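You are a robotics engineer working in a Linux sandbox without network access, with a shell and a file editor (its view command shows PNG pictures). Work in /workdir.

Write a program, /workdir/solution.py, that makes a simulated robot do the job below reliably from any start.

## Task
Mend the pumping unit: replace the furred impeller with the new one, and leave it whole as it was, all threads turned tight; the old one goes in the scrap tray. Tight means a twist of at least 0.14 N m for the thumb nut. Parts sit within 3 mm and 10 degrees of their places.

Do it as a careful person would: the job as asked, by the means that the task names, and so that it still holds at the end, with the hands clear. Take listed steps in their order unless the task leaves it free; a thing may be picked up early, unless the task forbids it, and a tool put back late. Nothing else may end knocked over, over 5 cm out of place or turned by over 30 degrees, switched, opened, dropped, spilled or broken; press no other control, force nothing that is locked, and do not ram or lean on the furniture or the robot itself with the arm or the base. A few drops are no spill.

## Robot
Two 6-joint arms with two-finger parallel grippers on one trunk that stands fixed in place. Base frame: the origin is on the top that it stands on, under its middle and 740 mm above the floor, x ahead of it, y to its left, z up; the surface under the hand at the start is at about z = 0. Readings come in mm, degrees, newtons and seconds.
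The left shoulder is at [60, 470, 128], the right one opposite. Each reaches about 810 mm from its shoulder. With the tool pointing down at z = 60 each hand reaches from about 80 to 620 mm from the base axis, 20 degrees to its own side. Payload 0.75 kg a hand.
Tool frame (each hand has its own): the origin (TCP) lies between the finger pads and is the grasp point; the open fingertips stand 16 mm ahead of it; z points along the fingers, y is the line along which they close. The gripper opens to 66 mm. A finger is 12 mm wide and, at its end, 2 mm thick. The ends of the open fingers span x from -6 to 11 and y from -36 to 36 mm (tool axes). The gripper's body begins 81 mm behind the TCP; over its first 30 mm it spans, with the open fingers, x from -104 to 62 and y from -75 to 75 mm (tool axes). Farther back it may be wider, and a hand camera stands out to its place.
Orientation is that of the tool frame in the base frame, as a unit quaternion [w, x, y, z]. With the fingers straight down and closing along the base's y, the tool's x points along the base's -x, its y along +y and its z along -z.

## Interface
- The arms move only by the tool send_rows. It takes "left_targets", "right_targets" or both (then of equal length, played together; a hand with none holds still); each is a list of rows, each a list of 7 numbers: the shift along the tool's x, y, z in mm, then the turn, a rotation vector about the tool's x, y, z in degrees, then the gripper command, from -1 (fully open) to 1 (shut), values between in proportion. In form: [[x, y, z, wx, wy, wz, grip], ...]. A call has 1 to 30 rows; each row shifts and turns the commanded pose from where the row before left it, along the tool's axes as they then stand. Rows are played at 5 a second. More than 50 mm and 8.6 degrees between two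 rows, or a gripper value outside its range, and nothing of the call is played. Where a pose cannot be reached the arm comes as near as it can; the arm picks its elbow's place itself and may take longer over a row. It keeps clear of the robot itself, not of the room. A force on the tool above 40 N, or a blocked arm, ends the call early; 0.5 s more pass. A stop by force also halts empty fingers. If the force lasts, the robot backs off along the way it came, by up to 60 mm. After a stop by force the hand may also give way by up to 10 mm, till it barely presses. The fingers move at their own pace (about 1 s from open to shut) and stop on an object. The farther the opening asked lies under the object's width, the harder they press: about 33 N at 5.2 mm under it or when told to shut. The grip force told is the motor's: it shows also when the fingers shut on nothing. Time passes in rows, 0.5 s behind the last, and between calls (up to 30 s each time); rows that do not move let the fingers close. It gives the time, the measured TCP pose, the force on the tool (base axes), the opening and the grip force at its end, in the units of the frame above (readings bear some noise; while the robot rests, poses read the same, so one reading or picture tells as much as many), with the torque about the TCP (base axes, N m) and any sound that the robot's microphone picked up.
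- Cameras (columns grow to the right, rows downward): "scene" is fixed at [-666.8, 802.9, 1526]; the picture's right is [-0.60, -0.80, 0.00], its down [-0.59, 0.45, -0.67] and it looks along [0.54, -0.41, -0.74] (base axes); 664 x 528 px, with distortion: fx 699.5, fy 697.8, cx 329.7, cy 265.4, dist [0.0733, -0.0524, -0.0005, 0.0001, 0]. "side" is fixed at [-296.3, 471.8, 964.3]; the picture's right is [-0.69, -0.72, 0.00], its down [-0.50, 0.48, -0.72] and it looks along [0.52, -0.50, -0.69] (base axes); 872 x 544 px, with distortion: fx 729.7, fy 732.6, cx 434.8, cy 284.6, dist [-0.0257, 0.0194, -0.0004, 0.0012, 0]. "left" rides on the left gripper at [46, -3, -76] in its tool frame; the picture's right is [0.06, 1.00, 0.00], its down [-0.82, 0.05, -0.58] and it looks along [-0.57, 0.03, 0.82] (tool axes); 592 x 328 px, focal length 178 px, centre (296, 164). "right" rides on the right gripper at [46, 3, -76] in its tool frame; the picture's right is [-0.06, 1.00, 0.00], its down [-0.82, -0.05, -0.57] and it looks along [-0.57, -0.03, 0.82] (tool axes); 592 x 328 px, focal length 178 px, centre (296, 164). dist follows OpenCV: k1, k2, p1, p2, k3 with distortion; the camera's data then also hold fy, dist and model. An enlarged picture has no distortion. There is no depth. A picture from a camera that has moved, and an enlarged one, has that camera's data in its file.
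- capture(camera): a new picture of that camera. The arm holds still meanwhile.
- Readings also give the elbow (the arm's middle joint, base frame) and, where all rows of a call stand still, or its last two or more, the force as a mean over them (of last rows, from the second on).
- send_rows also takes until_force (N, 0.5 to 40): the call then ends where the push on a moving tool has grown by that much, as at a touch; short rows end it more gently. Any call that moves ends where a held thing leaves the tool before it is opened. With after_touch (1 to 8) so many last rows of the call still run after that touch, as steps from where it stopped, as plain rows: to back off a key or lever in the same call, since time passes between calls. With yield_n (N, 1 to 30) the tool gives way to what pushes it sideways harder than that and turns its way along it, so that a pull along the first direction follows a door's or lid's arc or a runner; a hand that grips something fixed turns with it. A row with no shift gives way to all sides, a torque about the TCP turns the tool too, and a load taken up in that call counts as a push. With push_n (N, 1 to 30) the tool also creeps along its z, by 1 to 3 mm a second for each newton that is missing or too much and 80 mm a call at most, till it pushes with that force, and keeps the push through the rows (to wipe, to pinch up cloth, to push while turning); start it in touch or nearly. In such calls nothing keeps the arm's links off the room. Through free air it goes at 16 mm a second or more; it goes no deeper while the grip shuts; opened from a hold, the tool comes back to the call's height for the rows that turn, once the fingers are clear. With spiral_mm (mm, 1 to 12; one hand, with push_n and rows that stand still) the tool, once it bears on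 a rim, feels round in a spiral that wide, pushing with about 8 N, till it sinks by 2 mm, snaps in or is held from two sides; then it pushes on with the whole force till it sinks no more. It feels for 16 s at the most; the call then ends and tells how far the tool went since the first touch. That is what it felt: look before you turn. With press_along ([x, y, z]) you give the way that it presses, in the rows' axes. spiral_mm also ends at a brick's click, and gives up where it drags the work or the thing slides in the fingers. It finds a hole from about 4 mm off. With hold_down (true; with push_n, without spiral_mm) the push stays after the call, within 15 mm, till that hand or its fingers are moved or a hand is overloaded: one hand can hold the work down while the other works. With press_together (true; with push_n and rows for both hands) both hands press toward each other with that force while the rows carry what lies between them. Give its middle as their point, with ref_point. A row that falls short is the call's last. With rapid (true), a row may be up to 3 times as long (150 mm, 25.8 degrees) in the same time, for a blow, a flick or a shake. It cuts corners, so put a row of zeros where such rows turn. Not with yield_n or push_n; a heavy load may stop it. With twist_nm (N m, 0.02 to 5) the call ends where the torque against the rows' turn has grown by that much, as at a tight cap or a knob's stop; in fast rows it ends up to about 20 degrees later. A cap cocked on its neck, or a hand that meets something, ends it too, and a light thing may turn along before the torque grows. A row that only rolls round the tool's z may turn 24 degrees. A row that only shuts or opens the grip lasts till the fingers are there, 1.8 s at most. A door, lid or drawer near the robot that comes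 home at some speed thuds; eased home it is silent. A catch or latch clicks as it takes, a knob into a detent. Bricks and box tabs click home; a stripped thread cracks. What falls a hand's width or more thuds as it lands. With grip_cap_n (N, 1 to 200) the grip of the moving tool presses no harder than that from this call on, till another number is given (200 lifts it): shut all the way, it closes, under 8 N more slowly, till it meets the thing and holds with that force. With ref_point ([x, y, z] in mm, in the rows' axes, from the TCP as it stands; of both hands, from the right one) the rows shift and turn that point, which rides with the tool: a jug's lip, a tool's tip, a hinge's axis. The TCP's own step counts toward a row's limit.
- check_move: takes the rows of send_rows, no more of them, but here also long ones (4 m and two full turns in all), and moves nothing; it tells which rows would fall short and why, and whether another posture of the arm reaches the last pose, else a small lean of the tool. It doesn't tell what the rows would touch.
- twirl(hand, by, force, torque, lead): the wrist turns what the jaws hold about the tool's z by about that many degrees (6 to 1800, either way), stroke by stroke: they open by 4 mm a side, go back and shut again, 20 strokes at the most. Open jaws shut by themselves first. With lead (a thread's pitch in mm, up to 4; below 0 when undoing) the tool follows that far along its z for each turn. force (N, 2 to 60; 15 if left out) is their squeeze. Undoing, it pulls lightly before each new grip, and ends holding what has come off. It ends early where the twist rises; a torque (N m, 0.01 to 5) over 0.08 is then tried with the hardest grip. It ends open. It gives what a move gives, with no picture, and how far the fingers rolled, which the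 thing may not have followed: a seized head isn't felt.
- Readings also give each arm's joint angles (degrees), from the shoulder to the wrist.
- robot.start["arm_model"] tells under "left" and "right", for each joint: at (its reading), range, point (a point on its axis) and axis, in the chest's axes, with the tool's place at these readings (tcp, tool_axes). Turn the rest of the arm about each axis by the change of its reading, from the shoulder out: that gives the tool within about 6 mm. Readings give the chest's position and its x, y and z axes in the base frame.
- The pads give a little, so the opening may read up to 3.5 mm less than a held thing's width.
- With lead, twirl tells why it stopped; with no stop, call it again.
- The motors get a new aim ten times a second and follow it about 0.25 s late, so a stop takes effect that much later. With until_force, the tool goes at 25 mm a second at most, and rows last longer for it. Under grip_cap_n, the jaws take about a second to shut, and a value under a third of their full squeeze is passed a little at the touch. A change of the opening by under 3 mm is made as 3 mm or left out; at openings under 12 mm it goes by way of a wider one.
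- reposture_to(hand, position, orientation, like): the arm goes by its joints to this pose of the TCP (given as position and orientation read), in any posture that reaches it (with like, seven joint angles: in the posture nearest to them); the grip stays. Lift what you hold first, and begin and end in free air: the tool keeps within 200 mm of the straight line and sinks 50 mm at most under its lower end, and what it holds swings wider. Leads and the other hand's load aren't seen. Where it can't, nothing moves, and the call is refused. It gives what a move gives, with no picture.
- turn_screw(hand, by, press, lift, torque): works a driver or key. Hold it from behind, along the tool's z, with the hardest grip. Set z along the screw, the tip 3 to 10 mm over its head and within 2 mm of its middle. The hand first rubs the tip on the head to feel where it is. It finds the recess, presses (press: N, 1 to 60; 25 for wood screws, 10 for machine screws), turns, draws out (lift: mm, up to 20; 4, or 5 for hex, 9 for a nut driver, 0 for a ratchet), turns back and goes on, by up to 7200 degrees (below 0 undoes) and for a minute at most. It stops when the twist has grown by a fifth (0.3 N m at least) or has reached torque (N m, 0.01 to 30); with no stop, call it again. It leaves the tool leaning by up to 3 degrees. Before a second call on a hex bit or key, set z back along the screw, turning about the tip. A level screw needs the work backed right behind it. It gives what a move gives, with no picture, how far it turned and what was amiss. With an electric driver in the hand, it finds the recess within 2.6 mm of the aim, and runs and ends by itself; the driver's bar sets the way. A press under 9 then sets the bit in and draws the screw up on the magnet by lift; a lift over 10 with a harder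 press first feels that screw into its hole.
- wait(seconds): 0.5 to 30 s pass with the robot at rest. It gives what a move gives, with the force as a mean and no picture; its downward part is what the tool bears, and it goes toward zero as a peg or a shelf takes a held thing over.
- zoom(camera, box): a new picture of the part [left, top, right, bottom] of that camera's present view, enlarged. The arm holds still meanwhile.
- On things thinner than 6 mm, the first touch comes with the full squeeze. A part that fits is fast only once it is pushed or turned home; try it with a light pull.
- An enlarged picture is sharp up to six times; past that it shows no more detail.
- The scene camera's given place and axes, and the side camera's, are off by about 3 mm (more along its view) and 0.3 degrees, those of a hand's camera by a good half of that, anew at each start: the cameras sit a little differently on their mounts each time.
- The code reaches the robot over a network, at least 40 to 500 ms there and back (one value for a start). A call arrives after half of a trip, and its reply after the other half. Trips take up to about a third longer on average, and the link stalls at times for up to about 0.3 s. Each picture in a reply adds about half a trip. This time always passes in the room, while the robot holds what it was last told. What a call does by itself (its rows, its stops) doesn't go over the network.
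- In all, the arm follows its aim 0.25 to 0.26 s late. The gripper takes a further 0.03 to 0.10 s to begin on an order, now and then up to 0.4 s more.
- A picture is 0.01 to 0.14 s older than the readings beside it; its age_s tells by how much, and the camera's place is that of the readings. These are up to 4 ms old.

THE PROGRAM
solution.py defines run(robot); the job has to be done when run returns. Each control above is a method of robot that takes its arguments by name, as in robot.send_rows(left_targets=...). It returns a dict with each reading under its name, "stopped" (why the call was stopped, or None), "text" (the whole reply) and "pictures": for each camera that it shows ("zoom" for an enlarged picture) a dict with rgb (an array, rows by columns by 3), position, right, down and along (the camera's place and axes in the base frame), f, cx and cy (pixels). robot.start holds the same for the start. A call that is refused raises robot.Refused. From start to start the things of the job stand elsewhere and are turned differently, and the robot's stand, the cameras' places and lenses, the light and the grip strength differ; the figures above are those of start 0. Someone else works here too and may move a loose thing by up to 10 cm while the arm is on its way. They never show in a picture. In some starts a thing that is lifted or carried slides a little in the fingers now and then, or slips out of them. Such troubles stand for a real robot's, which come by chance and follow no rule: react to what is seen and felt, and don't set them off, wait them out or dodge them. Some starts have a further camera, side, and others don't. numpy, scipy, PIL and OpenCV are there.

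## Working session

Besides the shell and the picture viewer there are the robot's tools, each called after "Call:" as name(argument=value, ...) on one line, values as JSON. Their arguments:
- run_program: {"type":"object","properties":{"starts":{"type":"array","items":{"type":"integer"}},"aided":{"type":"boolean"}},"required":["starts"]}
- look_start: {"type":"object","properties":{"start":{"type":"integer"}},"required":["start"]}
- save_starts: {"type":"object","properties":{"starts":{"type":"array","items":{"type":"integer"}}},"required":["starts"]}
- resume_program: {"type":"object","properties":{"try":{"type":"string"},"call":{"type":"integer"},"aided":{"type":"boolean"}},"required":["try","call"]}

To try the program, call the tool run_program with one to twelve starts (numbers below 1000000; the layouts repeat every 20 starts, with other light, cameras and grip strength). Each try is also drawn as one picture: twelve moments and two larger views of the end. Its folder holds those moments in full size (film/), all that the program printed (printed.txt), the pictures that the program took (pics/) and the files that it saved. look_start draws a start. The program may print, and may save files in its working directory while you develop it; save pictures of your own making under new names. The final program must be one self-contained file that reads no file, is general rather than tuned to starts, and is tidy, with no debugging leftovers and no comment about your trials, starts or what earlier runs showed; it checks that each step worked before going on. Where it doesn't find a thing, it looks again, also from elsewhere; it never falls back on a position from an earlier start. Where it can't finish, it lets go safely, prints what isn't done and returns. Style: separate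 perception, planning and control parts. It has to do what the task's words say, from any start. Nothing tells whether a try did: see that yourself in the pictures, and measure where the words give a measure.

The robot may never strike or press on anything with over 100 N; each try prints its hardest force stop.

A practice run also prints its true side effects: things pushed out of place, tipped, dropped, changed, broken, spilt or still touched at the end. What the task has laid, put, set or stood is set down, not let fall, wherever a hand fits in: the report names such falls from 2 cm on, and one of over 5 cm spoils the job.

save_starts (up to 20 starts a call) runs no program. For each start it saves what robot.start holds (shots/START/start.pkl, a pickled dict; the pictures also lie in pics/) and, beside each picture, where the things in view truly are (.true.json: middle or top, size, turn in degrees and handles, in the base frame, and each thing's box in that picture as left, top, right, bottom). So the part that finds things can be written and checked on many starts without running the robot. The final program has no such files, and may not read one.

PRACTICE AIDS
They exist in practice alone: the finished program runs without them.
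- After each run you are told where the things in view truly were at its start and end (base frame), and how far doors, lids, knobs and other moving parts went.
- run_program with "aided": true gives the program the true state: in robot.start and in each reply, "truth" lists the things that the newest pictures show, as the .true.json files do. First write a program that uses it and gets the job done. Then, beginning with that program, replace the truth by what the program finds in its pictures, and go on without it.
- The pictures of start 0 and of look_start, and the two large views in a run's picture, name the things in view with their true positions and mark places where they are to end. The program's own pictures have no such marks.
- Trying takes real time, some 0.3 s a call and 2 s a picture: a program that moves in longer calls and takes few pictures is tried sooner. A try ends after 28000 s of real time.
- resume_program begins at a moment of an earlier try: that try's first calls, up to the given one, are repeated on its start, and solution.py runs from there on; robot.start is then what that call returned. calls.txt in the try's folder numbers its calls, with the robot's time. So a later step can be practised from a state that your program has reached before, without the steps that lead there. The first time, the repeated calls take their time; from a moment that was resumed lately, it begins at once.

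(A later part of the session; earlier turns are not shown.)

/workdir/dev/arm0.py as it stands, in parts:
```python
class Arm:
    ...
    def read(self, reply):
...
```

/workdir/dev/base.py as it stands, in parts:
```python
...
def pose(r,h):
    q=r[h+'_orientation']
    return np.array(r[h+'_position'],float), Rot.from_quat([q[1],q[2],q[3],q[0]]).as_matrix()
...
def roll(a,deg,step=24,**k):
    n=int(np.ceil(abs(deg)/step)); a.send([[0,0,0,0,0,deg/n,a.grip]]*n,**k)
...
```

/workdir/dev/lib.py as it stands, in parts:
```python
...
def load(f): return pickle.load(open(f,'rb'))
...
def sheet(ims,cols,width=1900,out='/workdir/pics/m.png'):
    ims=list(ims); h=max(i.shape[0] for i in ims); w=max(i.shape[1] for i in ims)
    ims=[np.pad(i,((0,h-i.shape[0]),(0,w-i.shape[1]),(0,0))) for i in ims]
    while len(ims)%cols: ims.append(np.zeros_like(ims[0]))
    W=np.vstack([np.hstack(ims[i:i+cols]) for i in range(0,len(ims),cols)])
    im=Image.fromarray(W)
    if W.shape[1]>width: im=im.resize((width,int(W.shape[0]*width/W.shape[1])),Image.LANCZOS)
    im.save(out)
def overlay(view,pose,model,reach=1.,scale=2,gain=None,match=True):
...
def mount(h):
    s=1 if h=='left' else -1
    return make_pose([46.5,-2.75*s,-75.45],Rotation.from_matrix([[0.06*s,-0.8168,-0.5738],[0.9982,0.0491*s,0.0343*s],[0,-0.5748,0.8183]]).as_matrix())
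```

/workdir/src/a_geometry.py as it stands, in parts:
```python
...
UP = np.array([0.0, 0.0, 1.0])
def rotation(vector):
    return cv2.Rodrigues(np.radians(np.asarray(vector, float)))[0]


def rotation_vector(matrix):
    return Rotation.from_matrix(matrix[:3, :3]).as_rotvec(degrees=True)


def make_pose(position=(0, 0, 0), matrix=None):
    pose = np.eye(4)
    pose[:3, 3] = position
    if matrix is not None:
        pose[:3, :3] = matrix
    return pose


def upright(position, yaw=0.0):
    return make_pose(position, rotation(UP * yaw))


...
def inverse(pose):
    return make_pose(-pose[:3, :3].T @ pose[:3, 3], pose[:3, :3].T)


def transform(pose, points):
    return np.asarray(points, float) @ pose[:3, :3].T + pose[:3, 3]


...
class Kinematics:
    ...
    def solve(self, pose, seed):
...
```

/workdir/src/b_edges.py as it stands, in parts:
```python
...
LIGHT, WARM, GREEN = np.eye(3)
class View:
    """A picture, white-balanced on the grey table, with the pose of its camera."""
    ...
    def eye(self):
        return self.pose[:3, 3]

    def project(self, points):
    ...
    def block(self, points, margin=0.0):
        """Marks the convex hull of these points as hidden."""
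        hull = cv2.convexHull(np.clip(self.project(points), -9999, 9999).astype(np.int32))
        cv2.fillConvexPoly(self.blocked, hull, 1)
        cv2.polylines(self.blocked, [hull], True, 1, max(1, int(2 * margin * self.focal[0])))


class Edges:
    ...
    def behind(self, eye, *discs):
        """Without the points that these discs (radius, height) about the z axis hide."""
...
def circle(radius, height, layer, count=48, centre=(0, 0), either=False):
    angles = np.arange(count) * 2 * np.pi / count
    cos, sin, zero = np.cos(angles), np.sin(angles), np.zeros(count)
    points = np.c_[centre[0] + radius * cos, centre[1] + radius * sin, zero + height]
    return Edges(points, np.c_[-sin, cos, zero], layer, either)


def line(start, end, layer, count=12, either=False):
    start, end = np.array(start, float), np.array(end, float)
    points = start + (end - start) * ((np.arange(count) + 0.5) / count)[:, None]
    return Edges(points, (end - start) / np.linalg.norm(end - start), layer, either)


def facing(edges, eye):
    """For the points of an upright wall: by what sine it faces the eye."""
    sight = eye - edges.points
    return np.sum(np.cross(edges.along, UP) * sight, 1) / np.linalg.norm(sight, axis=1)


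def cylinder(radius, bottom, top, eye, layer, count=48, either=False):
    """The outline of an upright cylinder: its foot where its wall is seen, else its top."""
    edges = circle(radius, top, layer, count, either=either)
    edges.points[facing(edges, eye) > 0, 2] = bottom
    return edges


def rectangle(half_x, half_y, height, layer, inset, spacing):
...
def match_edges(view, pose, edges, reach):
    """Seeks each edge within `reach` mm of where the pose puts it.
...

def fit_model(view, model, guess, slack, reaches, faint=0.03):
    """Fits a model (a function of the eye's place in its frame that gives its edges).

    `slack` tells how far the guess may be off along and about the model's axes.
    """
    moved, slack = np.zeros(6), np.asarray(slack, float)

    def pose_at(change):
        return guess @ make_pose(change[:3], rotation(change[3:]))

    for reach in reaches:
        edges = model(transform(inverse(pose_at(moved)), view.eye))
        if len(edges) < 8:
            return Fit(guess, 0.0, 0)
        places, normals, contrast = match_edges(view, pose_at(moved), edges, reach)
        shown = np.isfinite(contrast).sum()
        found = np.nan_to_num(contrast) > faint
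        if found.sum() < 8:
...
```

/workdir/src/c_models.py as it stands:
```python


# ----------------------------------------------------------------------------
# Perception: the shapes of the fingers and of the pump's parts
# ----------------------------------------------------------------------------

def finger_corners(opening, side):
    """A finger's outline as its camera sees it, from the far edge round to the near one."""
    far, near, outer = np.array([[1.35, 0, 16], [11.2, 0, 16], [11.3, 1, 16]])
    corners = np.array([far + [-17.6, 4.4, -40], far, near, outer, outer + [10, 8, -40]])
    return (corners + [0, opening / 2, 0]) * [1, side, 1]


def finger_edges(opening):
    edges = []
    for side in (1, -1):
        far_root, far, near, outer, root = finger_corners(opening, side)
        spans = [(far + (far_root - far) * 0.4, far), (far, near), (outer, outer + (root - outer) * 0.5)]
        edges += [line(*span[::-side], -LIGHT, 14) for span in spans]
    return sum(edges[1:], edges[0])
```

```bash
cd /workdir && cat > dev/t0.py <<'E'
exec(open('/workdir/dev/lib.py').read())
d=load('/workdir/runs/029_start20/survey.pkl')
print(d['side'],d['P'])
for t in d['start']['truth']: print(t)
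sheet([l['pic']['rgb'] for l in d['log'][:12]],3)
for l in d['log']: print(l['pic']['f'],l['pic']['cx'],l['pic']['cy'],l['pic']['rgb'].shape,l['joints'],l['tau'])
E
python dev/t0.py; cat dev/base.py
```

```text
right [250.   0.   0.]
{'name': 'new impeller', 'centre': [332.0, -177.0, 11.0], 'size': [52.0, 52.0, 21.0], 'yaw': -7.0, 'tilt': 0, 'foot_top_z': [0.0, 21.0]}
{'name': 'inlet cover', 'centre': [250.0, 0.0, 166.0], 'size': [72.0, 70.0, 24.0], 'yaw': -90.0, 'tilt': 0, 'foot_top_z': [154.0, 178.0]}
{'name': 'strainer', 'centre': [250.0, 0.0, 168.0], 'size': [86.0, 86.0, 68.0], 'yaw': -90.0, 'tilt': 0, 'foot_top_z': [134.0, 202.0]}
{'name': 'scrap', 'top': [282.0, -312.0, 4.0], 'size': [114.0, 144.0], 'yaw': -79.0}
{'name': 'leaflet', 'centre': [431.0, 332.0, 133.0], 'size': [420.0, 193.0, 265.0], 'yaw': -85.0, 'tilt': 0, 'foot_top_z': [0.0, 265.0]}
{'name': 'scrap tray', 'centre': [282.0, -312.0, 13.0], 'size': [120.0, 150.0, 25.0], 'yaw': -79.0, 'tilt': 0, 'foot_top_z': [0.0, 25.0]}
297.8 300.2 272.8 (328, 592, 3) [ 68.52  28.59  38.04  -0.82 114.34   0.34] [-0.1   1.   -0.36  0.01 -0.18  0.  ]
320.7 309.5 295.6 (328, 592, 3) [ 68.03  40.33  23.25  -0.11 116.12  -0.44] [-0.24  1.61  0.28  0.1   0.2  -0.07]
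307.2 304.6 283.1 (328, 592, 3) [ 67.92  37.31  30.29  -0.1  112.04 -90.12] [-0.15 -1.3  -0.06  0.05  0.14 -0.04]
312.1 289.0 287.7 (328, 592, 3) [  68.03   37.     29.14   -0.03  112.6  -149.92] [ 0.24  0.91  0.61  0.11 -0.01 -0.08]
317.2 311.2 292.3 (328, 592, 3) [ 67.9   39.09  25.63   0.02 114.81  89.56] [-0.16  1.57  0.22  0.08  0.1  -0.01]
320.7 291.5 295.6 (328, 592, 3) [ 67.91  37.78  29.84   0.18 112.41 149.93] [ 0.26 -1.92 -0.05 -0.1  -0.21  0.05]
291.8 310.8 269.0 (328, 592, 3) [ 67.95  37.18  33.39   0.14 110.49   0.41] [ 0.14 -1.79  0.04 -0.02 -0.02 -0.01]
318.9 308.5 293.9 (328, 592, 3) [ 67.96  37.05  29.6   -0.04 112.32  -0.31] [ 0.14 -1.17 -0.6  -0.04 -0.19  0.01]
307.2 300.3 202.0 (328, 592, 3) [ 68.33  10.25  69.1   -0.2  100.82   0.03] [-0.14 -1.57  1.08  0.06 -0.19 -0.03]
374.1 297.1 208.2 (328, 592, 3) [ 67.7    5.17  63.48   0.13 111.17  -0.51] [-0.25 -1.46 -1.27  0.08  0.21 -0.04]
308.8 308.1 187.4 (328, 592, 3) [ 77.44  15.63  62.8   -0.16 101.9   39.32] [ 0.09  1.41 -0.96 -0.09 -0.19  0.06]
326.1 252.9 196.1 (328, 592, 3) [ 58.71  15.43  63.33   0.39 100.97 -39.35] [-0.2   1.76 -0.94 -0.05  0.22 -0.03]
312.1 291.6 124.5 (328, 592, 3) [67.89 -4.09 92.09 -0.36 91.73  0.03] [ 0.22 -1.32  1.17 -0.07 -0.09 -0.01]
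315.5 307.5 290.8 (328, 592, 3) [ 68.01  37.97  28.28  -0.25 113.26  -0.35] [ 0.18  1.58  0.02  0.05  0.19 -0.  ]
import numpy as np, cv2, pickle, time
from PIL import Image
from scipy.spatial.transform import Rotation as Rot
np.set_printoptions(precision=2, suppress=True, linewidth=160)
def pose(r,h):
    q=r[h+'_orientation']
    return np.array(r[h+'_position'],float), Rot.from_quat([q[1],q[2],q[3],q[0]]).as_matrix()
def down(yaw):
    return Rot.from_euler('z',yaw,degrees=True).as_matrix()@np.diag([-1.,1,-1])
def rv(R): return Rot.from_matrix(R).as_rotvec(degrees=True)
def rm(v): return Rot.from_rotvec(v,degrees=True).as_matrix()
def rows_to(p0,R0,p1,R1,grip,step=30,astep=8):
    w=rv(R0.T@R1); n=int(max(1,np.ceil(np.linalg.norm(p1-p0)/step),np.ceil(np.linalg.norm(w)/astep)))
    rows=[];R=R0
    for i in range(n):
        rows.append([*map(float,R.T@(p1-p0)/n),*map(float,w/n),grip]); R=R@rm(w/n)
    return rows
class A:
    def __init__(s,robot,h):
        s.robot=robot;s.h=h;s.r=robot.start;s.grip=-1; s.log=[]
    @property
    def p(s): return pose(s.r,s.h)[0]
    @property
    def R(s): return pose(s.r,s.h)[1]
    def send(s,rows,**k):
        for i in range(0,len(rows),30):
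            s.r=s.robot.send_rows(**{s.h+'_targets':rows[i:i+30]},**k)
        return s.r
    def show(s,tag=''):
        r=s.r;h=s.h
        print(tag,'t',r['t'],'p',s.p,'rot',rv(s.R@down(0).T),'F',r[h+'_contact_force'],'T',r[h+'_ft_torque'],'open',r[h+'_opening'],r[h+'_finger_force'],r['stopped'] or '')
    def go(s,p,R,n=2,step=30,**k):
        p=np.array(p,float)
        for i in range(n):
            s.send(rows_to(s.p,s.R,p,R,s.grip,step),**k); s.show('go')
    def jaw(s,g,**k):
        s.grip=g; s.send([[0,0,0,0,0,0,g]],**k); s.show('jaw')
    def pic(s,name,cam=None,box=None):
        cam=cam or s.h
        r=s.robot.capture(camera=cam) if box is None else s.robot.zoom(camera=cam,box=box)
        p=r['pictures'][cam if box is None else 'zoom']
        Image.fromarray(p['rgb']).save(name+'.png')
        pickle.dump(dict(pic=p,state={k:v for k,v in s.r.items() if k!='pictures'},truth=r.get('truth')),open(name+'.pkl','wb'))
        return r
def truth(r,name):
    for t in r['truth']:
        if t['name']==name: return t
def project(cam,P):
    d=(np.asarray(P,float)-cam['position'])@np.array([cam['right'],cam['down'],cam['along']]).T
    x,y=d[...,0]/d[...,2],d[...,1]/d[...,2]
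    if 'dist' in cam:
        k1,k2,p1,p2,k3=cam['dist']; r2=x*x+y*y; g=1+k1*r2+k2*r2**2+k3*r2**3
        x,y=x*g+2*p1*x*y+p2*(r2+2*x*x), y*g+p1*(r2+2*y*y)+2*p2*x*y
    return np.stack([cam['f']*x+cam['cx'],cam.get('fy',cam['f'])*y+cam['cy']],-1)
def boxaround(cam,P,half):
    u=project(cam,P); s=cam['f']*half/((np.array(P)-cam['position'])@cam['along'])
    H,W=cam['rgb'].shape[:2]
    return [int(max(0,u[0]-s)),int(max(0,u[1]-s)),int(min(W,u[0]+s)),int(min(H,u[1]+s))]
J=[0,1,3,4,5,6]
class Kin:
    def __init__(s,m,chest):
        s.at=np.array(m['at'])[J]; s.pt=np.array(m['point'])[J]+chest; s.ax=np.array(m['axis'])[J]; s.ax/=np.linalg.norm(s.ax,axis=1)[:,None]
        s.tcp=np.array(m['tcp'])+chest; s.R0=Rot.from_matrix(np.array(m['tool_axes']).T).as_matrix()
    def fk(s,q):
        R=np.eye(3);t=np.zeros(3);A=[];P=[]
        for i in range(6):
            A.append(R@s.ax[i]);P.append(R@s.pt[i]+t)
            Q=rm(s.ax[i]*(q[i]-s.at[i])); t=t+R@(s.pt[i]-Q@s.pt[i]); R=R@Q
        p=R@s.tcp+t;A=np.array(A);P=np.array(P)
        return p,R@s.R0,np.vstack([np.cross(A,p-P).T*np.pi/180,A.T])
    def ik(s,p,R,q):
        q=np.array(q,float)
        for i in range(12):
            p1,R1,Jm=s.fk(q); q+=np.linalg.solve(Jm,np.r_[p-p1,rv(R@R1.T)])
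        return q

COMPL=np.array([1.0,.58,.36,1.8,.8,4.]); BIAS=np.array([0,-.35,-.15,0,0,0]); DEAD=np.array([.15,.75,.42,.15,.18,.1])
class B(A):
    def __init__(s,robot,h):
        A.__init__(s,robot,h)
        am=robot.start.get('arm_model') or pickle.load(open('/workdir/shots/9/start.pkl','rb'))['arm_model']
        s.K=Kin(am[h],np.array([0,0,128.]))
        if h+'_position' not in s.r: s.r=robot.wait(seconds=.5)
    def tau(s):
        r=s.r;h=s.h
        q=np.array(r[h+'_joint angles'])[J]; p,R,Jm=s.K.fk(q)
        F=np.array(r.get(h+'_mean force',r[h+'_contact_force'])); M=np.array(r[h+'_ft_torque'])
        return -(Jm[:3].T@F*180/np.pi/1000+Jm[3:].T@(M-np.cross(R[:,2]*0.2,F)))-BIAS
    def rows(s,p,R,step=30,gain=1.):
        p0,R0=s.p,s.R; p=np.array(p,float)
        q=s.K.ik(p0,R0,np.array(s.r[s.h+'_joint angles'])[J])
        lead=COMPL*s.tau(); w=rv(R0.T@R)
        n=int(max(1,np.ceil(np.linalg.norm(p-p0)/step),np.ceil(np.linalg.norm(w)/6)))
        pa,Ra,_=s.K.fk(q+lead); out=[]
        for i in range(1,n+1):
            q1=s.K.ik(p0+(p-p0)*i/n,R0@rm(w*i/n),q)
            if n==1: lead=gain*DEAD*np.clip((q1-q)/.06,-1,1)
            else: lead=np.clip(lead+(q1-q)*15,-DEAD,DEAD)
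            q=q1; pb,Rb,_=s.K.fk(q+lead)
            out.append([*map(float,Ra.T@(pb-pa)),*map(float,rv(Ra.T@Rb)),s.grip]); pa,Ra=pb,Rb
        return out
    def go(s,p,R,tol=None,step=30,n=8,**k):
        for i in range(n if tol else 1):
            s.send(s.rows(p,R,step),**k)
            e=s.p-p
            if tol and np.hypot(*e[:2])<tol and abs(e[2])<2*tol: break
        s.show(f'go[{i+1}] e {e}')
class C(B):
    def __init__(s,robot,h):
        B.__init__(s,robot,h); s.resync()
    def q(s): return s.K.ik(s.p,s.R,np.array(s.r[s.h+'_joint angles'])[J])
    def resync(s): s.lead=COMPL*s.tau()*[0,1,1,0,.5,0]
    def go(s,p,R,tol=None,step=30,n=8,quiet=False,**k):
        p=np.array(p,float)
        for it in range(n if tol else 1):
            p0,R0=s.p,s.R; q=s.q(); w=rv(R0.T@R); lead=s.lead.copy()
            N=int(max(1,np.ceil(np.linalg.norm(p-p0)/step),np.ceil(np.linalg.norm(w)/6)))
            pa,Ra,_=s.K.fk(q+lead); out=[]
            for i in range(1,N+1):
                q1=s.K.ik(p0+(p-p0)*i/N,R0@rm(w*i/N),q)
                if it==0: lead=np.clip(lead+(q1-q)*6,-DEAD,DEAD)
                else:
                    d=q1-q
                    big=np.abs(d)>[.04,.15,.1,.12,.08,.2]
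                    lead=np.where(big,np.sign(d)*DEAD*.7,lead*.6); q1=q+d*big*.8
                q=q1; pb,Rb,_=s.K.fk(q+lead)
                out.append([*map(float,Ra.T@(pb-pa)),*map(float,rv(Ra.T@Rb)),s.grip]); pa,Ra=pb,Rb
            s.send(out,**k)
            s.lead=np.clip(q+lead-s.q(),-DEAD,DEAD)
            if s.r['stopped'] or k: s.resync()
            e=s.p-p
            if not quiet: print('   e',e,rv(s.R@R.T))
            if tol and np.hypot(*e[:2])<tol and abs(e[2])<2*tol: break
        s.show(f'go[{it+1}] e {e}')
COMPL=np.array([0,.58,.32,0,.54,0]); DEAD=np.array([.1,.75,.36,.1,.12,.1])
class D(B):
    def __init__(s,robot,h):
        B.__init__(s,robot,h); s.lead=COMPL*s.tau()
        s.grip=1 if s.r[h+'_finger_force']>3 else 1-2*s.r[h+'_opening']/66
        s.grip=float(np.clip(s.grip,-1,1))
    def q(s): return s.K.ik(s.p,s.R,np.array(s.r[s.h+'_joint angles'])[J])
    def play(s,qs,hold=4,**k):
        pa,Ra,_=s.K.fk(s.q()+s.lead); out=[]
        for q in qs:
            pb,Rb,_=s.K.fk(q); out.append([*map(float,Ra.T@(pb-pa)),*map(float,rv(Ra.T@Rb)),s.grip]); pa,Ra=pb,Rb
        s.send(out+[[0,0,0,0,0,0,s.grip]]*hold,**k)
        s.lead=np.where(COMPL>0,COMPL*s.tau(),np.clip(qs[-1]-s.q(),-DEAD,DEAD))
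    def sync(s): s.lead=COMPL*s.tau()
    def go(s,p,R,step=30,**k):
        p=np.array(p,float);p0,R0=s.p,s.R; q=s.q(); w=rv(R0.T@R); lead=s.lead.copy()
        N=int(max(2,np.ceil(np.linalg.norm(p-p0)/step),np.ceil(np.linalg.norm(w)/6))); qs=[]
        for i in range(1,N+1):
            q1=s.K.ik(p0+(p-p0)*i/N,R0@rm(w*i/N),q)
            lead=np.clip(lead+(q1-q)*4,-DEAD,DEAD); q=q1; qs.append(q+lead)
        s.play(qs,**k); s.show(f'go e {s.p-p} {rv(s.R@R.T)}')
    def trim(s,p,tol=.4,n=8):
        es=[]
        for it in range(n):
            e=np.array(p[:2])-s.p[:2]; es.append(e)
            if np.hypot(*e)<tol: break
            q=s.q(); Jm=s.K.fk(q)[2]; d=np.zeros(6); d[[0,4]]=np.linalg.solve(Jm[:2][:,[0,4]],e)
            lead=s.lead.copy()
            for j in (0,4): lead[j]=np.clip(lead[j]+d[j]*2,-DEAD[j],DEAD[j])
            s.play([q+lead+d*.8])
        s.show('trim '+' '.join(str(e) for e in es))
    def jaw(s,g,**k):
        s.grip=g; s.send([[0,0,0,0,0,0,g]],**k); s.send([[0,0,0,0,0,0,g]]*3); s.show('jaw'); s.sync()
def tr(r):
    print('TRUTH','; '.join(f"{t['name']} {t['centre']} y{t['yaw']} t{t['tilt']}" for t in r['truth'] if t['name'] not in('scrap','leaflet','scrap tray')))
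def brief(r):
    return ' | '.join(l for l in r['text'].split('\n') if not l.startswith(('right_','left_','chest','t:')))
def roll(a,deg,step=24,**k):
    n=int(np.ceil(abs(deg)/step)); a.send([[0,0,0,0,0,deg/n,a.grip]]*n,**k)
def nutz(r):
    t=truth(r,'thumb nut'); return t and (t['centre'],t['yaw'],t['tilt'],t['foot_top_z'])
TF=np.array([.2,1.4,.8,.2,.25,.1]); CL=np.array([1.3,.33,.17,.7,.54,0])
def leadof(t):
    c=np.clip(t,-TF,TF); return COMPL*c+CL*(t-c)
class E(D):
    def sync(s): s.lead=leadof(s.tau())
    def play(s,qs,hold=4,**k):
        D.play(s,qs,hold,**k); s.lead=np.where(COMPL>0,leadof(s.tau()),s.lead)
```

View /workdir/pics/m.png

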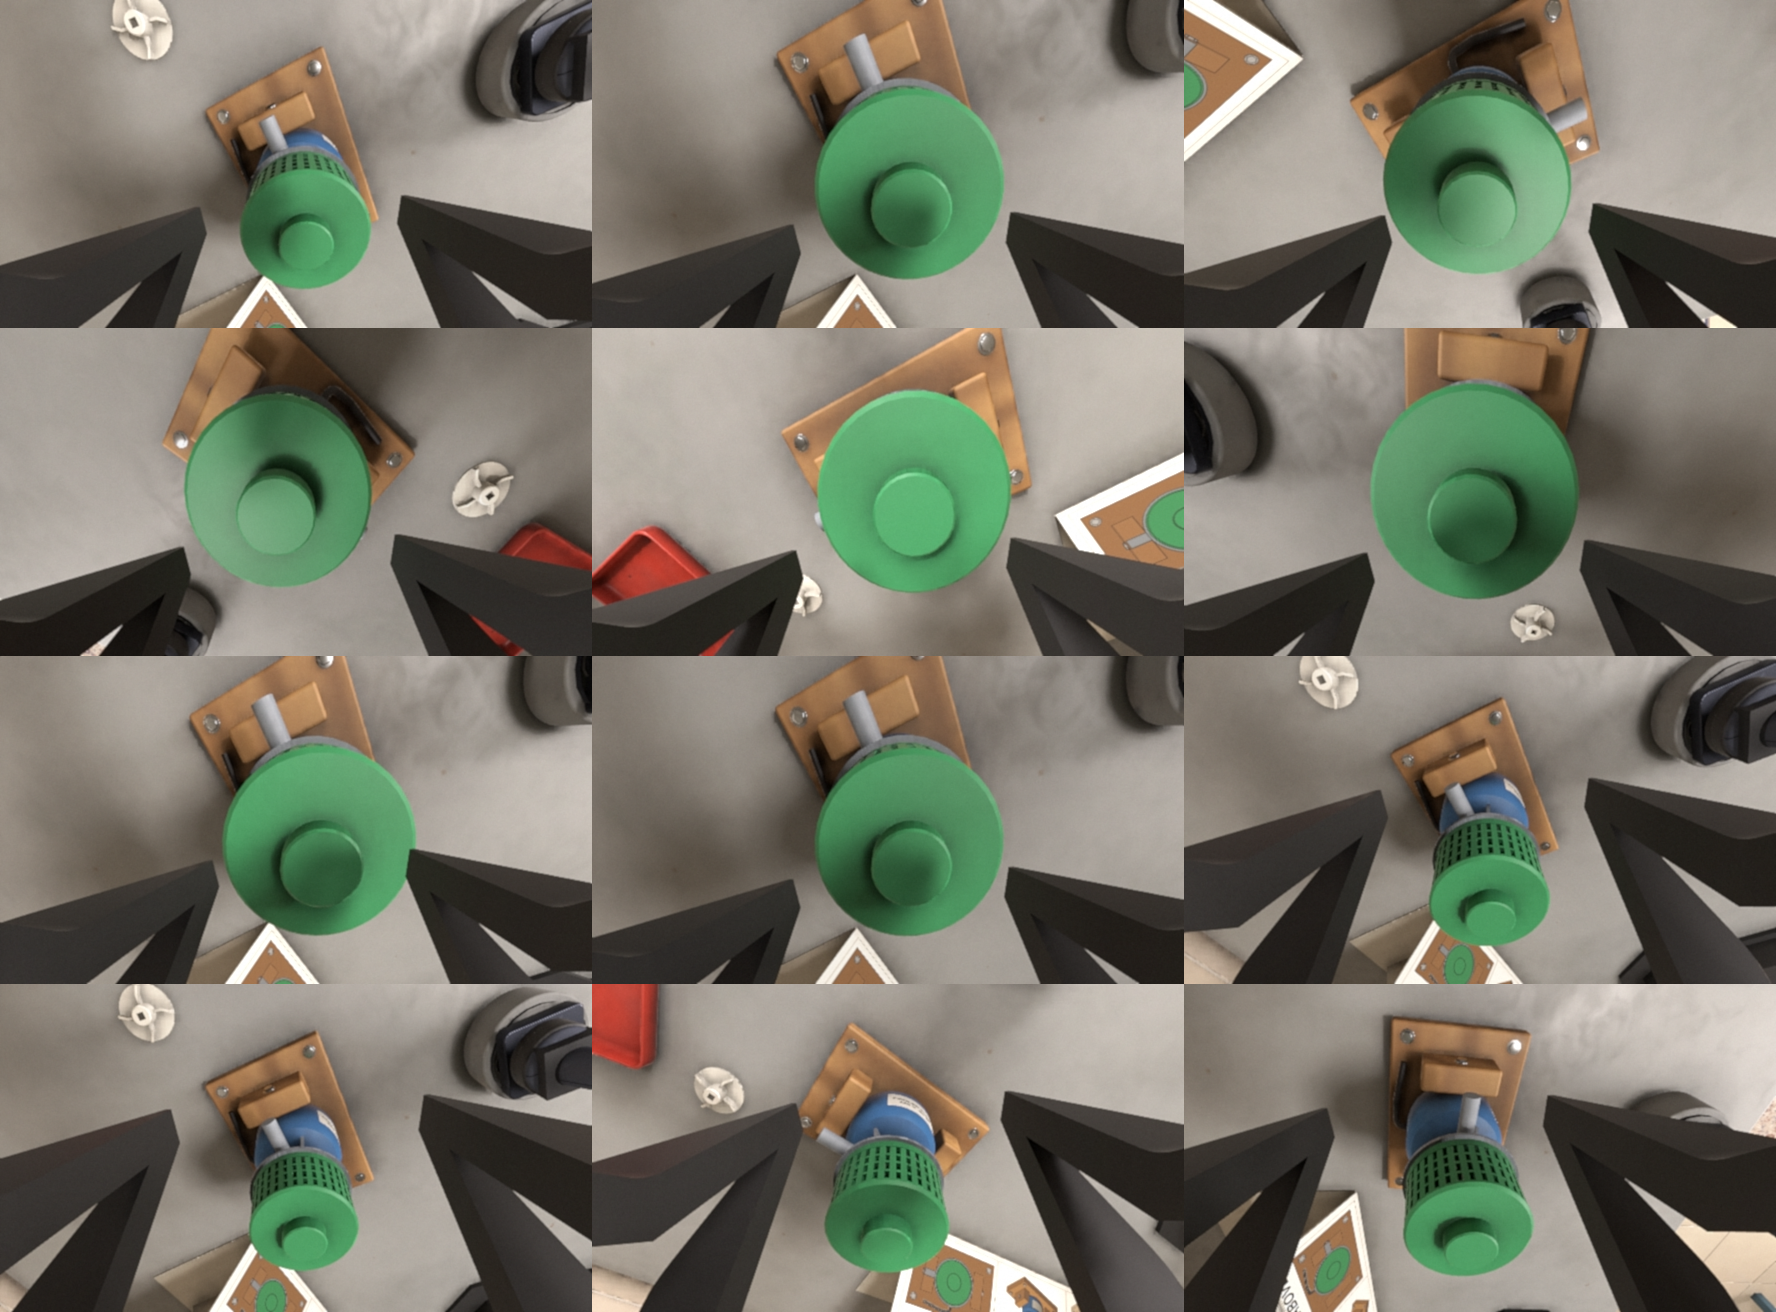

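```bash
cd /workdir && python - <<'E'
import re
s=open('src/c_models.py').read()
s=s.replace("[[1.35, 0, 16], [11.2, 0, 16], [11.3, 1, 16]]","[[-1.0, 0, 16], [8.85, 0, 16], [8.95, 1, 16]]")
open('src/c_models.py','w').write(s)
s=open('src/b_edges.py').read()
s=s.replace('''def fit_model(view, model, guess, slack, reaches, faint=0.03):
    """Fits a model (a function of the eye's place in its frame that gives its edges).

    `slack` tells how far the guess may be off along and about the model's axes.
    """
    moved, slack = np.zeros(6), np.asarray(slack, float)

    def pose_at(change):
        return guess @ make_pose(change[:3], rotation(change[3:]))
''','''def fit_model(view, model, guess, slack, reaches, pivot=0.0, faint=0.03):
    """Fits a model (a function of the eye's place in its frame that gives its edges).

    `slack` tells how far the guess may be off along and about the model's axes,
    at the height `pivot`.
    """
    moved, slack = np.zeros(6), np.asarray(slack, float)

    def pose_at(change):
        turn = rotation(change[3:])
        return guess @ make_pose(change[:3] + pivot * (UP - turn[:, 2]), turn)
''')
open('src/b_edges.py','w').write(s)
E
cat > dev/t1.py <<'E'
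exec(open('/workdir/dev/lib.py').read())
G=dict(bx=63,by=95,bz=20,R=43,top=188,foot=134,kr=17,ktop=202)
def board(eye,G=G):
    e=rectangle(G['bx'],G['by'],G['bz'],WARM,6,5)
    e.points[facing(e,eye)>0,2]=0
    return e
def strainer(eye,G=G):
    e=circle(G['R'],G['top'],GREEN,72)
    e=e[facing(e,eye)<-0.03]
    return e
def model(eye):
    return board(eye).behind(eye,(46,188),(46,160),(52,134),(55,100),(55,60))+strainer(eye)+cylinder(17,188,202,eye,LIGHT,48,True)[:0]
def fingers(v,op,tool):
    for s in (1,-1):
        c=finger_corners(op,s); c=np.vstack([c,c+[0,s*14,-3]*np.array([[1],[0],[0],[0],[1]])])
        v.block(transform(tool,c),.02)
if __name__=='__main__':
  n=sys.argv[1]
  d=load(f'/workdir/runs/029_start{n}/survey.pkl'); h=d['side']; ims=[]
  for l in d['log'][:12]:
    v=View(l['pic'],mount(h))
    f=fit_model(v,lambda e:finger_edges(l['opening']),np.eye(4),[3,3,3,.01,.01,.01],[8,5,3,1.5,1])
    M=inverse(f.pose)@mount(h)
    v=View(l['pic'],l['pose']@M); fingers(v,l['opening'],l['pose'])
    fit=fit_model(v,model,upright(d['P']),[8,8,8,4,4,4],[25,15,8,4,2,1],pivot=200)
    print(f.pose[:3,3],fit.share,fit.count,transform(fit.pose,[0,0,200])-d['P'],rotation_vector(fit.pose))
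    ims.append(overlay(v,fit.pose,model,scale=1))
  sheet(ims,3)
E
python dev/t1.py 20
```

```text
[1.01 0.28 1.5 ] 0.8861788617886179 109 [  1.95   7.35 194.73] [ 0.1  -1.37 -1.62]
[1.02 0.26 1.49] 0.8556701030927835 83 [ -1.02   6.92 194.19] [ 0.23 -1.31 -1.65]
[1.04 0.26 1.27] 0.925 111 [ -2.04   7.5  193.75] [ 0.16 -3.36 -1.53]
[1.01 0.21 1.4 ] 0.9482758620689655 110 [ -1.51   7.75 194.26] [ 0.36 -3.27 -1.71]
[1.06 0.17 1.35] 0.9857142857142858 138 [ -1.09   7.6  193.95] [ 0.42 -1.37 -1.7 ]
[1.05 0.21 1.39] 0.8452380952380952 71 [ -1.03   7.62 194.15] [ 0.84 -0.48 -6.48]
[1.04 0.24 1.52] 0.8695652173913043 80 [ -1.58   6.68 194.31] [ 0.19 -1.47 -1.5 ]
[1.02 0.27 1.45] 0.8602150537634409 80 [ -0.99   6.96 194.25] [ 0.24 -1.29 -1.62]
[0.98 0.3  1.6 ] 0.8548387096774194 106 [  3.92   6.87 196.22] [ 0.4  -1.37 -1.32]
[1.01 0.23 1.6 ] 0.8306451612903226 103 [  7.13   6.27 197.12] [ 1.01 -1.4  -1.53]
[1.   0.29 1.51] 0.9421487603305785 114 [  1.95   6.45 197.77] [ 0.11 -1.34 -1.44]
[0.99 0.27 1.58] 0.7459016393442623 91 [  8.55 -14.18 205.16] [ 6.01 -0.88 -0.82]
```

View /workdir/pics/m.png

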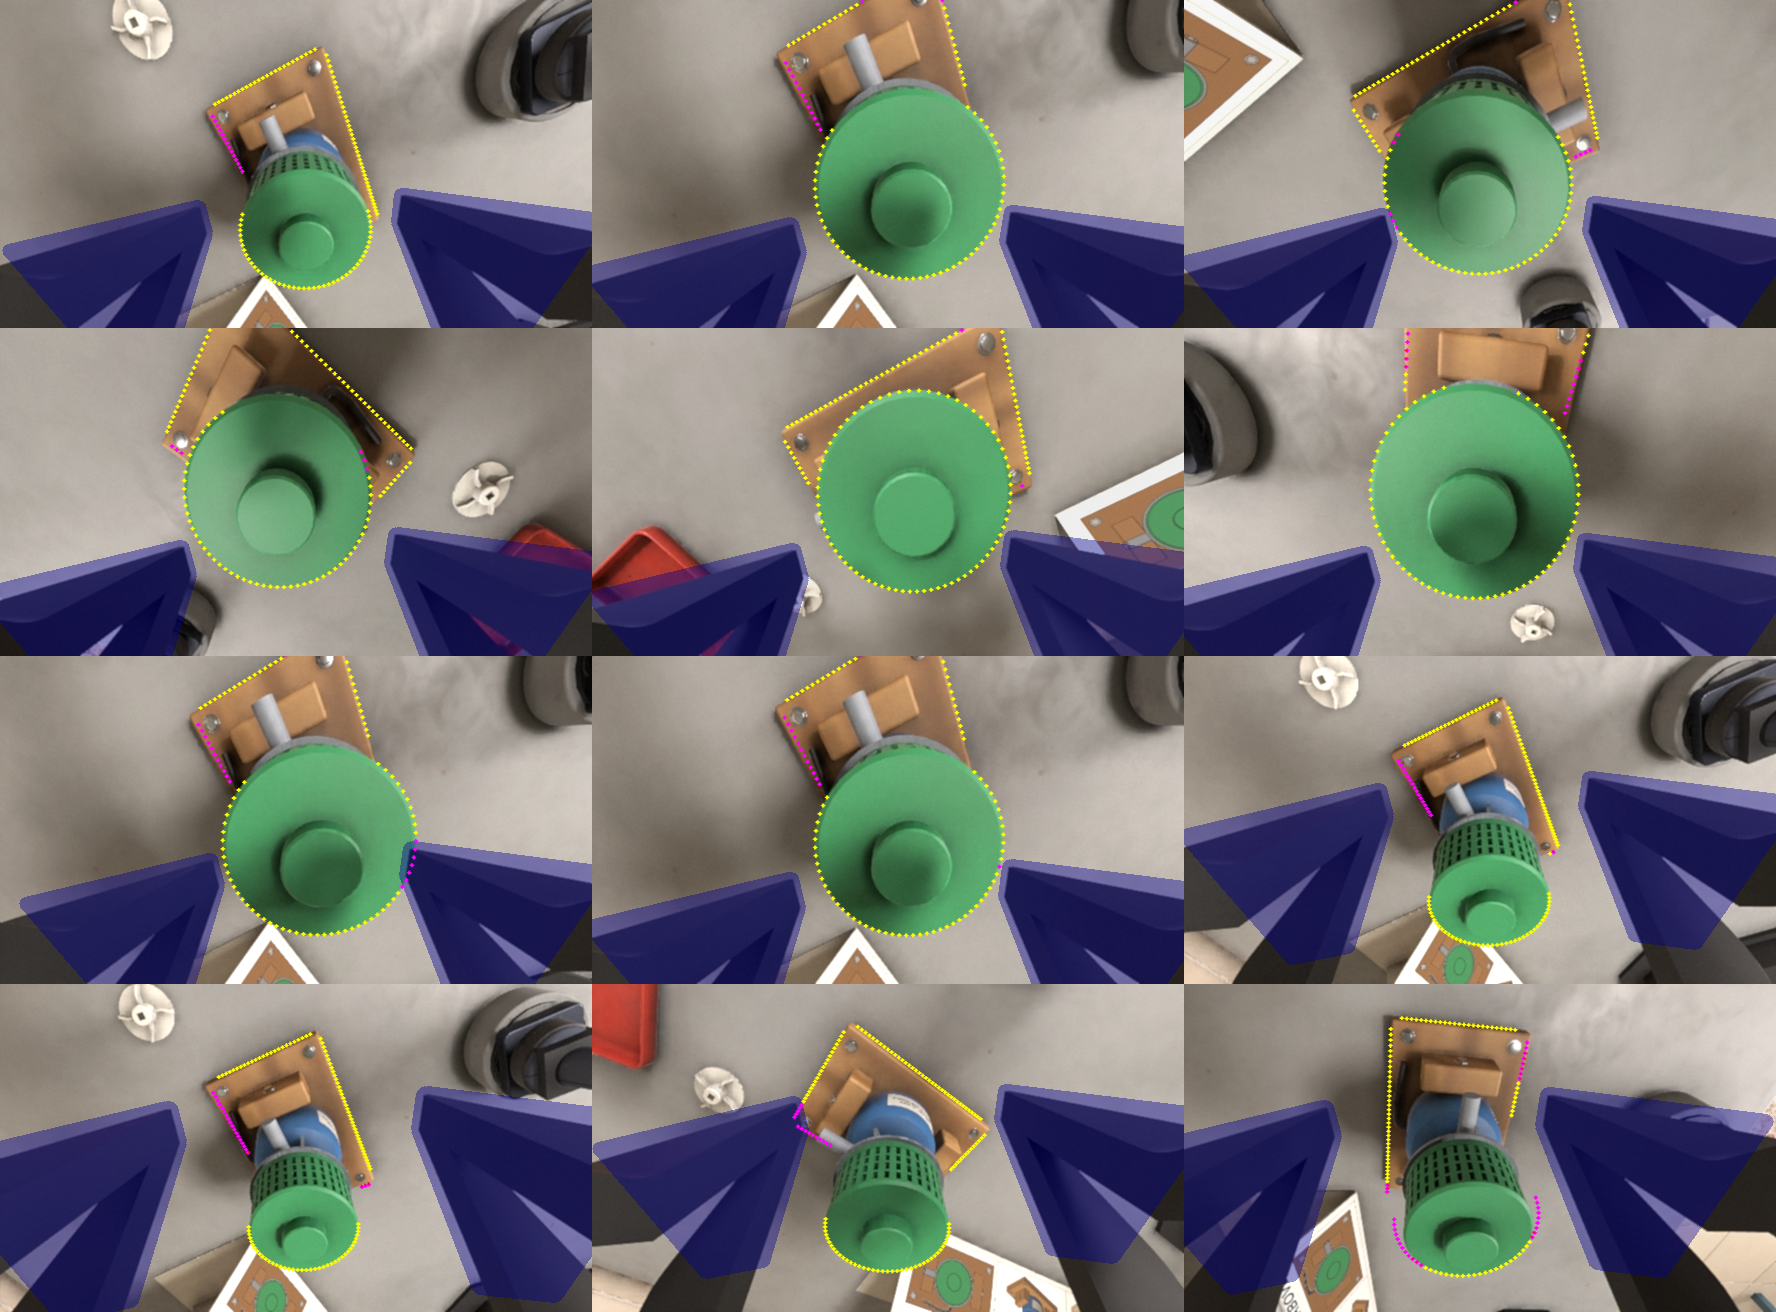

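```bash
cd /workdir && cat >> dev/lib.py <<'E'
def block_fingers(v,op,tool):
    for s in (1,-1):
        c=finger_corners(op,s); c=np.vstack([c,c+[0,s*14,-3]*np.array([[1],[0],[0],[0],[1]])])
        v.block(transform(tool,c),.02)
def fit_mount(pic,h,op):
    v=View(pic,mount(h))
    f=fit_model(v,lambda e:finger_edges(op),np.eye(4),[3,3,3,.01,.01,.01],[8,5,3,1.5,1])
    return inverse(f.pose)@mount(h)
def bundle(items,model,G,free,reach=2.,iters=3,slack=(30,30,30,10,10,10),pivot=0,prior=3.):
    """items: list of [view,pose]; refines G[free] and the poses in place"""
    for it in range(iters):
        H=np.eye(len(free))/prior**2; g=np.zeros(len(free)); keep=[]; tot=[]
        for item in items:
            v,pose=item[:2]; mdl=item[2] if len(item)>2 else model
            eye=transform(inverse(pose),v.eye); e=mdl(eye,G)
            pl,n,c=match_edges(v,pose,e,reach); ok=np.nan_to_num(c)>.04
            if ok.sum()<10: keep.append(None); continue
            res=lambda P,pts:np.sum((v.project(transform(P,pts))-pl)*n,1)[ok]
            r=res(pose,e.points); w=1/(1+(r/(.35*reach+.2))**2)**2; tot+=list(r)
            at=lambda x,pose=pose:pose@make_pose(x[:3]+pivot*(UP-rotation(x[3:])[:,2]),rotation(x[3:]))
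            Jp=np.array([res(at(s),e.points)-r for s in np.eye(6)*1e-3]).T/1e-3
            Jg=[]
            for k in free:
                e2=mdl(eye,{**G,k:G[k]+1e-6})
                Jg.append((res(pose,e2.points)-r)/1e-6 if len(e2)==len(e) else 0*r)
            Jg=np.array(Jg).T.reshape(len(r),len(free))
            A=Jp.T@(Jp*w[:,None])+np.diag(np.array(slack,float)**-2); B=Jp.T@(Jg*w[:,None]); a=Jp.T@(w*r)
            Ai=np.linalg.inv(A)
            H+=Jg.T@(Jg*w[:,None])-B.T@Ai@B; g+=Jg.T@(w*r)-B.T@Ai@a; keep.append((Ai,B,a,at))
        dG=-np.linalg.solve(H,g) if free else np.zeros(0)
        for k,x in zip(free,dG): G[k]+=x
        for item,kp in zip(items,keep):
            if kp: Ai,B,a,at=kp; item[1]=at(-Ai@(a+B@dG))
    sd=np.sqrt(np.diag(np.linalg.inv(H)))*.5 if free else []
    print('med|r| %.2f n %d'%(np.median(np.abs(tot)),len(tot)),' '.join(f'{k}={G[k]:.2f}±{s:.2f}' for k,s in zip(free,sd)))
E
cat > dev/t2.py <<'E'
exec(open('/workdir/dev/lib.py').read())
G=dict(bx=66,by=95,bz=19,b0=0,ox=0,oy=0,R=43,top=188,foot=134,kr=17,ktop=202,px=50,py=82,pz=22,pr=6,lip=186)
def board(eye,G):
    e=rectangle(G['bx'],G['by'],G['bz'],WARM,6,1e9+5) if 0 else None
    c=np.array([[1,-1],[1,1],[-1,1],[-1,-1]])*[G['bx'],G['by']]+[G['ox'],G['oy']]
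    s=[line([*(a+(b-a)*.05),G['bz']],[*(b+(a-b)*.05),G['bz']],WARM,n) for a,b,n in zip(c,np.roll(c,-1,0),(36,24,36,24))]
    e=sum(s[1:],s[0]); f=facing(e,eye)
    e.points[f>0,2]=G['b0']
    return e
def bolts(eye,G):
    s=[circle(G['pr'],G['pz'],-WARM,10,(x*G['px']+G['ox'],y*G['py']+G['oy'])) for x in (1,-1) for y in (1,-1)]
    return sum(s[1:],s[0])
def strainer(eye,G):
    e=circle(G['R'],G['top'],GREEN,72)
    e=e[facing(e,eye)<-0.05]
    return e
def model(eye,G=G):
    return (board(eye,G)+bolts(eye,G)).behind(eye,(46,188),(46,160),(52,134),(55,100),(55,60))+strainer(eye,G)
if __name__=='__main__':
  items=[];D={}
  for f in sorted(glob.glob('/workdir/runs/029_start*/survey.pkl')):
    d=load(f); h=d['side']; D[f]=d
    d['M']=M=fit_mount(d['log'][1]['pic'],h,d['log'][1]['opening'])
    for i,l in enumerate(d['log']):
        v=View(l['pic'],l['pose']@M); block_fingers(v,l['opening'],l['pose'])
        fit=fit_model(v,model,upright(d['P']),[8,8,8,4,4,4],[25,15,8,4,2,1],pivot=200)
        l['item']=[v,fit.pose]; l['share']=fit.share
        if fit.share>.7: items.append(l['item'])
    print(f[-13:-11],h,M[:3,3],np.array([l['share'] for l in d['log']]))
  for r in (4,3,2,1.5,1.5):
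    bundle(items,model,G,['bx','by','bz','b0','ox','oy','px','py','pz','pr'],reach=r,pivot=188)
  pickle.dump((D,G),open('/tmp/D.pkl','wb')) if 0 else None
  d=D['/workdir/runs/029_start21/survey.pkl']
  sheet([overlay(*l['item'],model,scale=2) for l in d['log'][1:5]],2)
E
time python dev/t2.py
```

```text
20 right [ 45.48   2.49 -76.94] [0.98 0.81 0.91 0.93 0.94 0.89 0.81 0.82 0.93 0.9  0.86 0.91 0.79 0.82]
21 left [ 48.38  -3.55 -78.58] [0.59 0.63 0.53 0.8  0.64 0.89 0.63 0.57 0.89 0.9  0.87 0.46 0.78 0.63]
22 left [ 47.22  -2.98 -77.34] [0.89 0.65 0.6  0.55 0.52 0.58 0.82 0.66 0.88 0.87 0.88 0.86 0.4  0.65]
25 left [ 44.88  -3.57 -76.2 ] [0.96 0.92 0.9  0.77 0.89 0.87 0.87 0.91 0.86 0.86 0.87 0.87 0.69 0.9 ]
26 left [ 47.71  -2.38 -78.1 ] [0.87 0.92 0.91 0.73 0.88 0.92 0.87 0.91 0.85 0.83 0.85 0.85 0.74 0.91]
28 right [ 45.74   4.29 -74.24] [0.61 0.88 0.54 0.88 0.9  0.83 0.68 0.84 0.58 0.61 0.44 0.91 0.72 0.61]
32 right [ 47.81   0.97 -75.21] [0.88 0.83 0.87 0.86 0.94 0.78 0.82 0.85 0.93 0.9  0.87 0.94 0.8  0.89]
33 right [ 45.43   2.67 -74.87] [0.88 0.88 0.91 0.89 0.9  0.8  0.95 0.88 0.93 0.4  0.86 0.87 0.73 0.88]
35 left [ 48.65  -2.8  -78.65] [0.93 0.87 0.94 0.51 0.59 0.58 0.87 0.88 0.94 0.42 0.89 0.9  0.76 0.83]
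37 left [ 45.64  -2.85 -72.56] [0.89 0.88 0.9  0.84 0.91 0.94 0.87 0.88 0.93 0.9  0.85 0.88 0.75 0.9 ]
med|r| 0.14 n 14126 bx=66.16±0.06 by=96.22±0.07 bz=15.51±0.25 b0=5.45±0.28 ox=0.72±0.08 oy=-0.04±0.07 px=50.92±0.04 py=83.29±0.06 pz=17.80±0.22 pr=6.66±0.01
med|r| 0.13 n 14116 bx=66.19±0.06 by=96.29±0.08 bz=15.29±0.25 b0=5.56±0.29 ox=0.71±0.08 oy=-0.06±0.07 px=50.95±0.04 py=83.34±0.06 pz=17.66±0.22 pr=6.67±0.01
med|r| 0.13 n 14107 bx=66.18±0.06 by=96.30±0.08 bz=15.29±0.26 b0=5.43±0.30 ox=0.71±0.09 oy=-0.06±0.07 px=50.95±0.04 py=83.34±0.06 pz=17.68±0.23 pr=6.66±0.01
med|r| 0.12 n 14107 bx=66.17±0.06 by=96.31±0.08 bz=15.28±0.27 b0=5.27±0.31 ox=0.70±0.09 oy=-0.07±0.08 px=50.95±0.05 py=83.35±0.07 pz=17.69±0.24 pr=6.66±0.01
med|r| 0.12 n 14102 bx=66.18±0.06 by=96.32±0.08 bz=15.26±0.27 b0=5.17±0.32 ox=0.71±0.09 oy=-0.07±0.08 px=50.95±0.05 py=83.35±0.07 pz=17.67±0.24 pr=6.66±0.01
real	0m53.727s
user	0m33.518s
sys	0m0.846s
```

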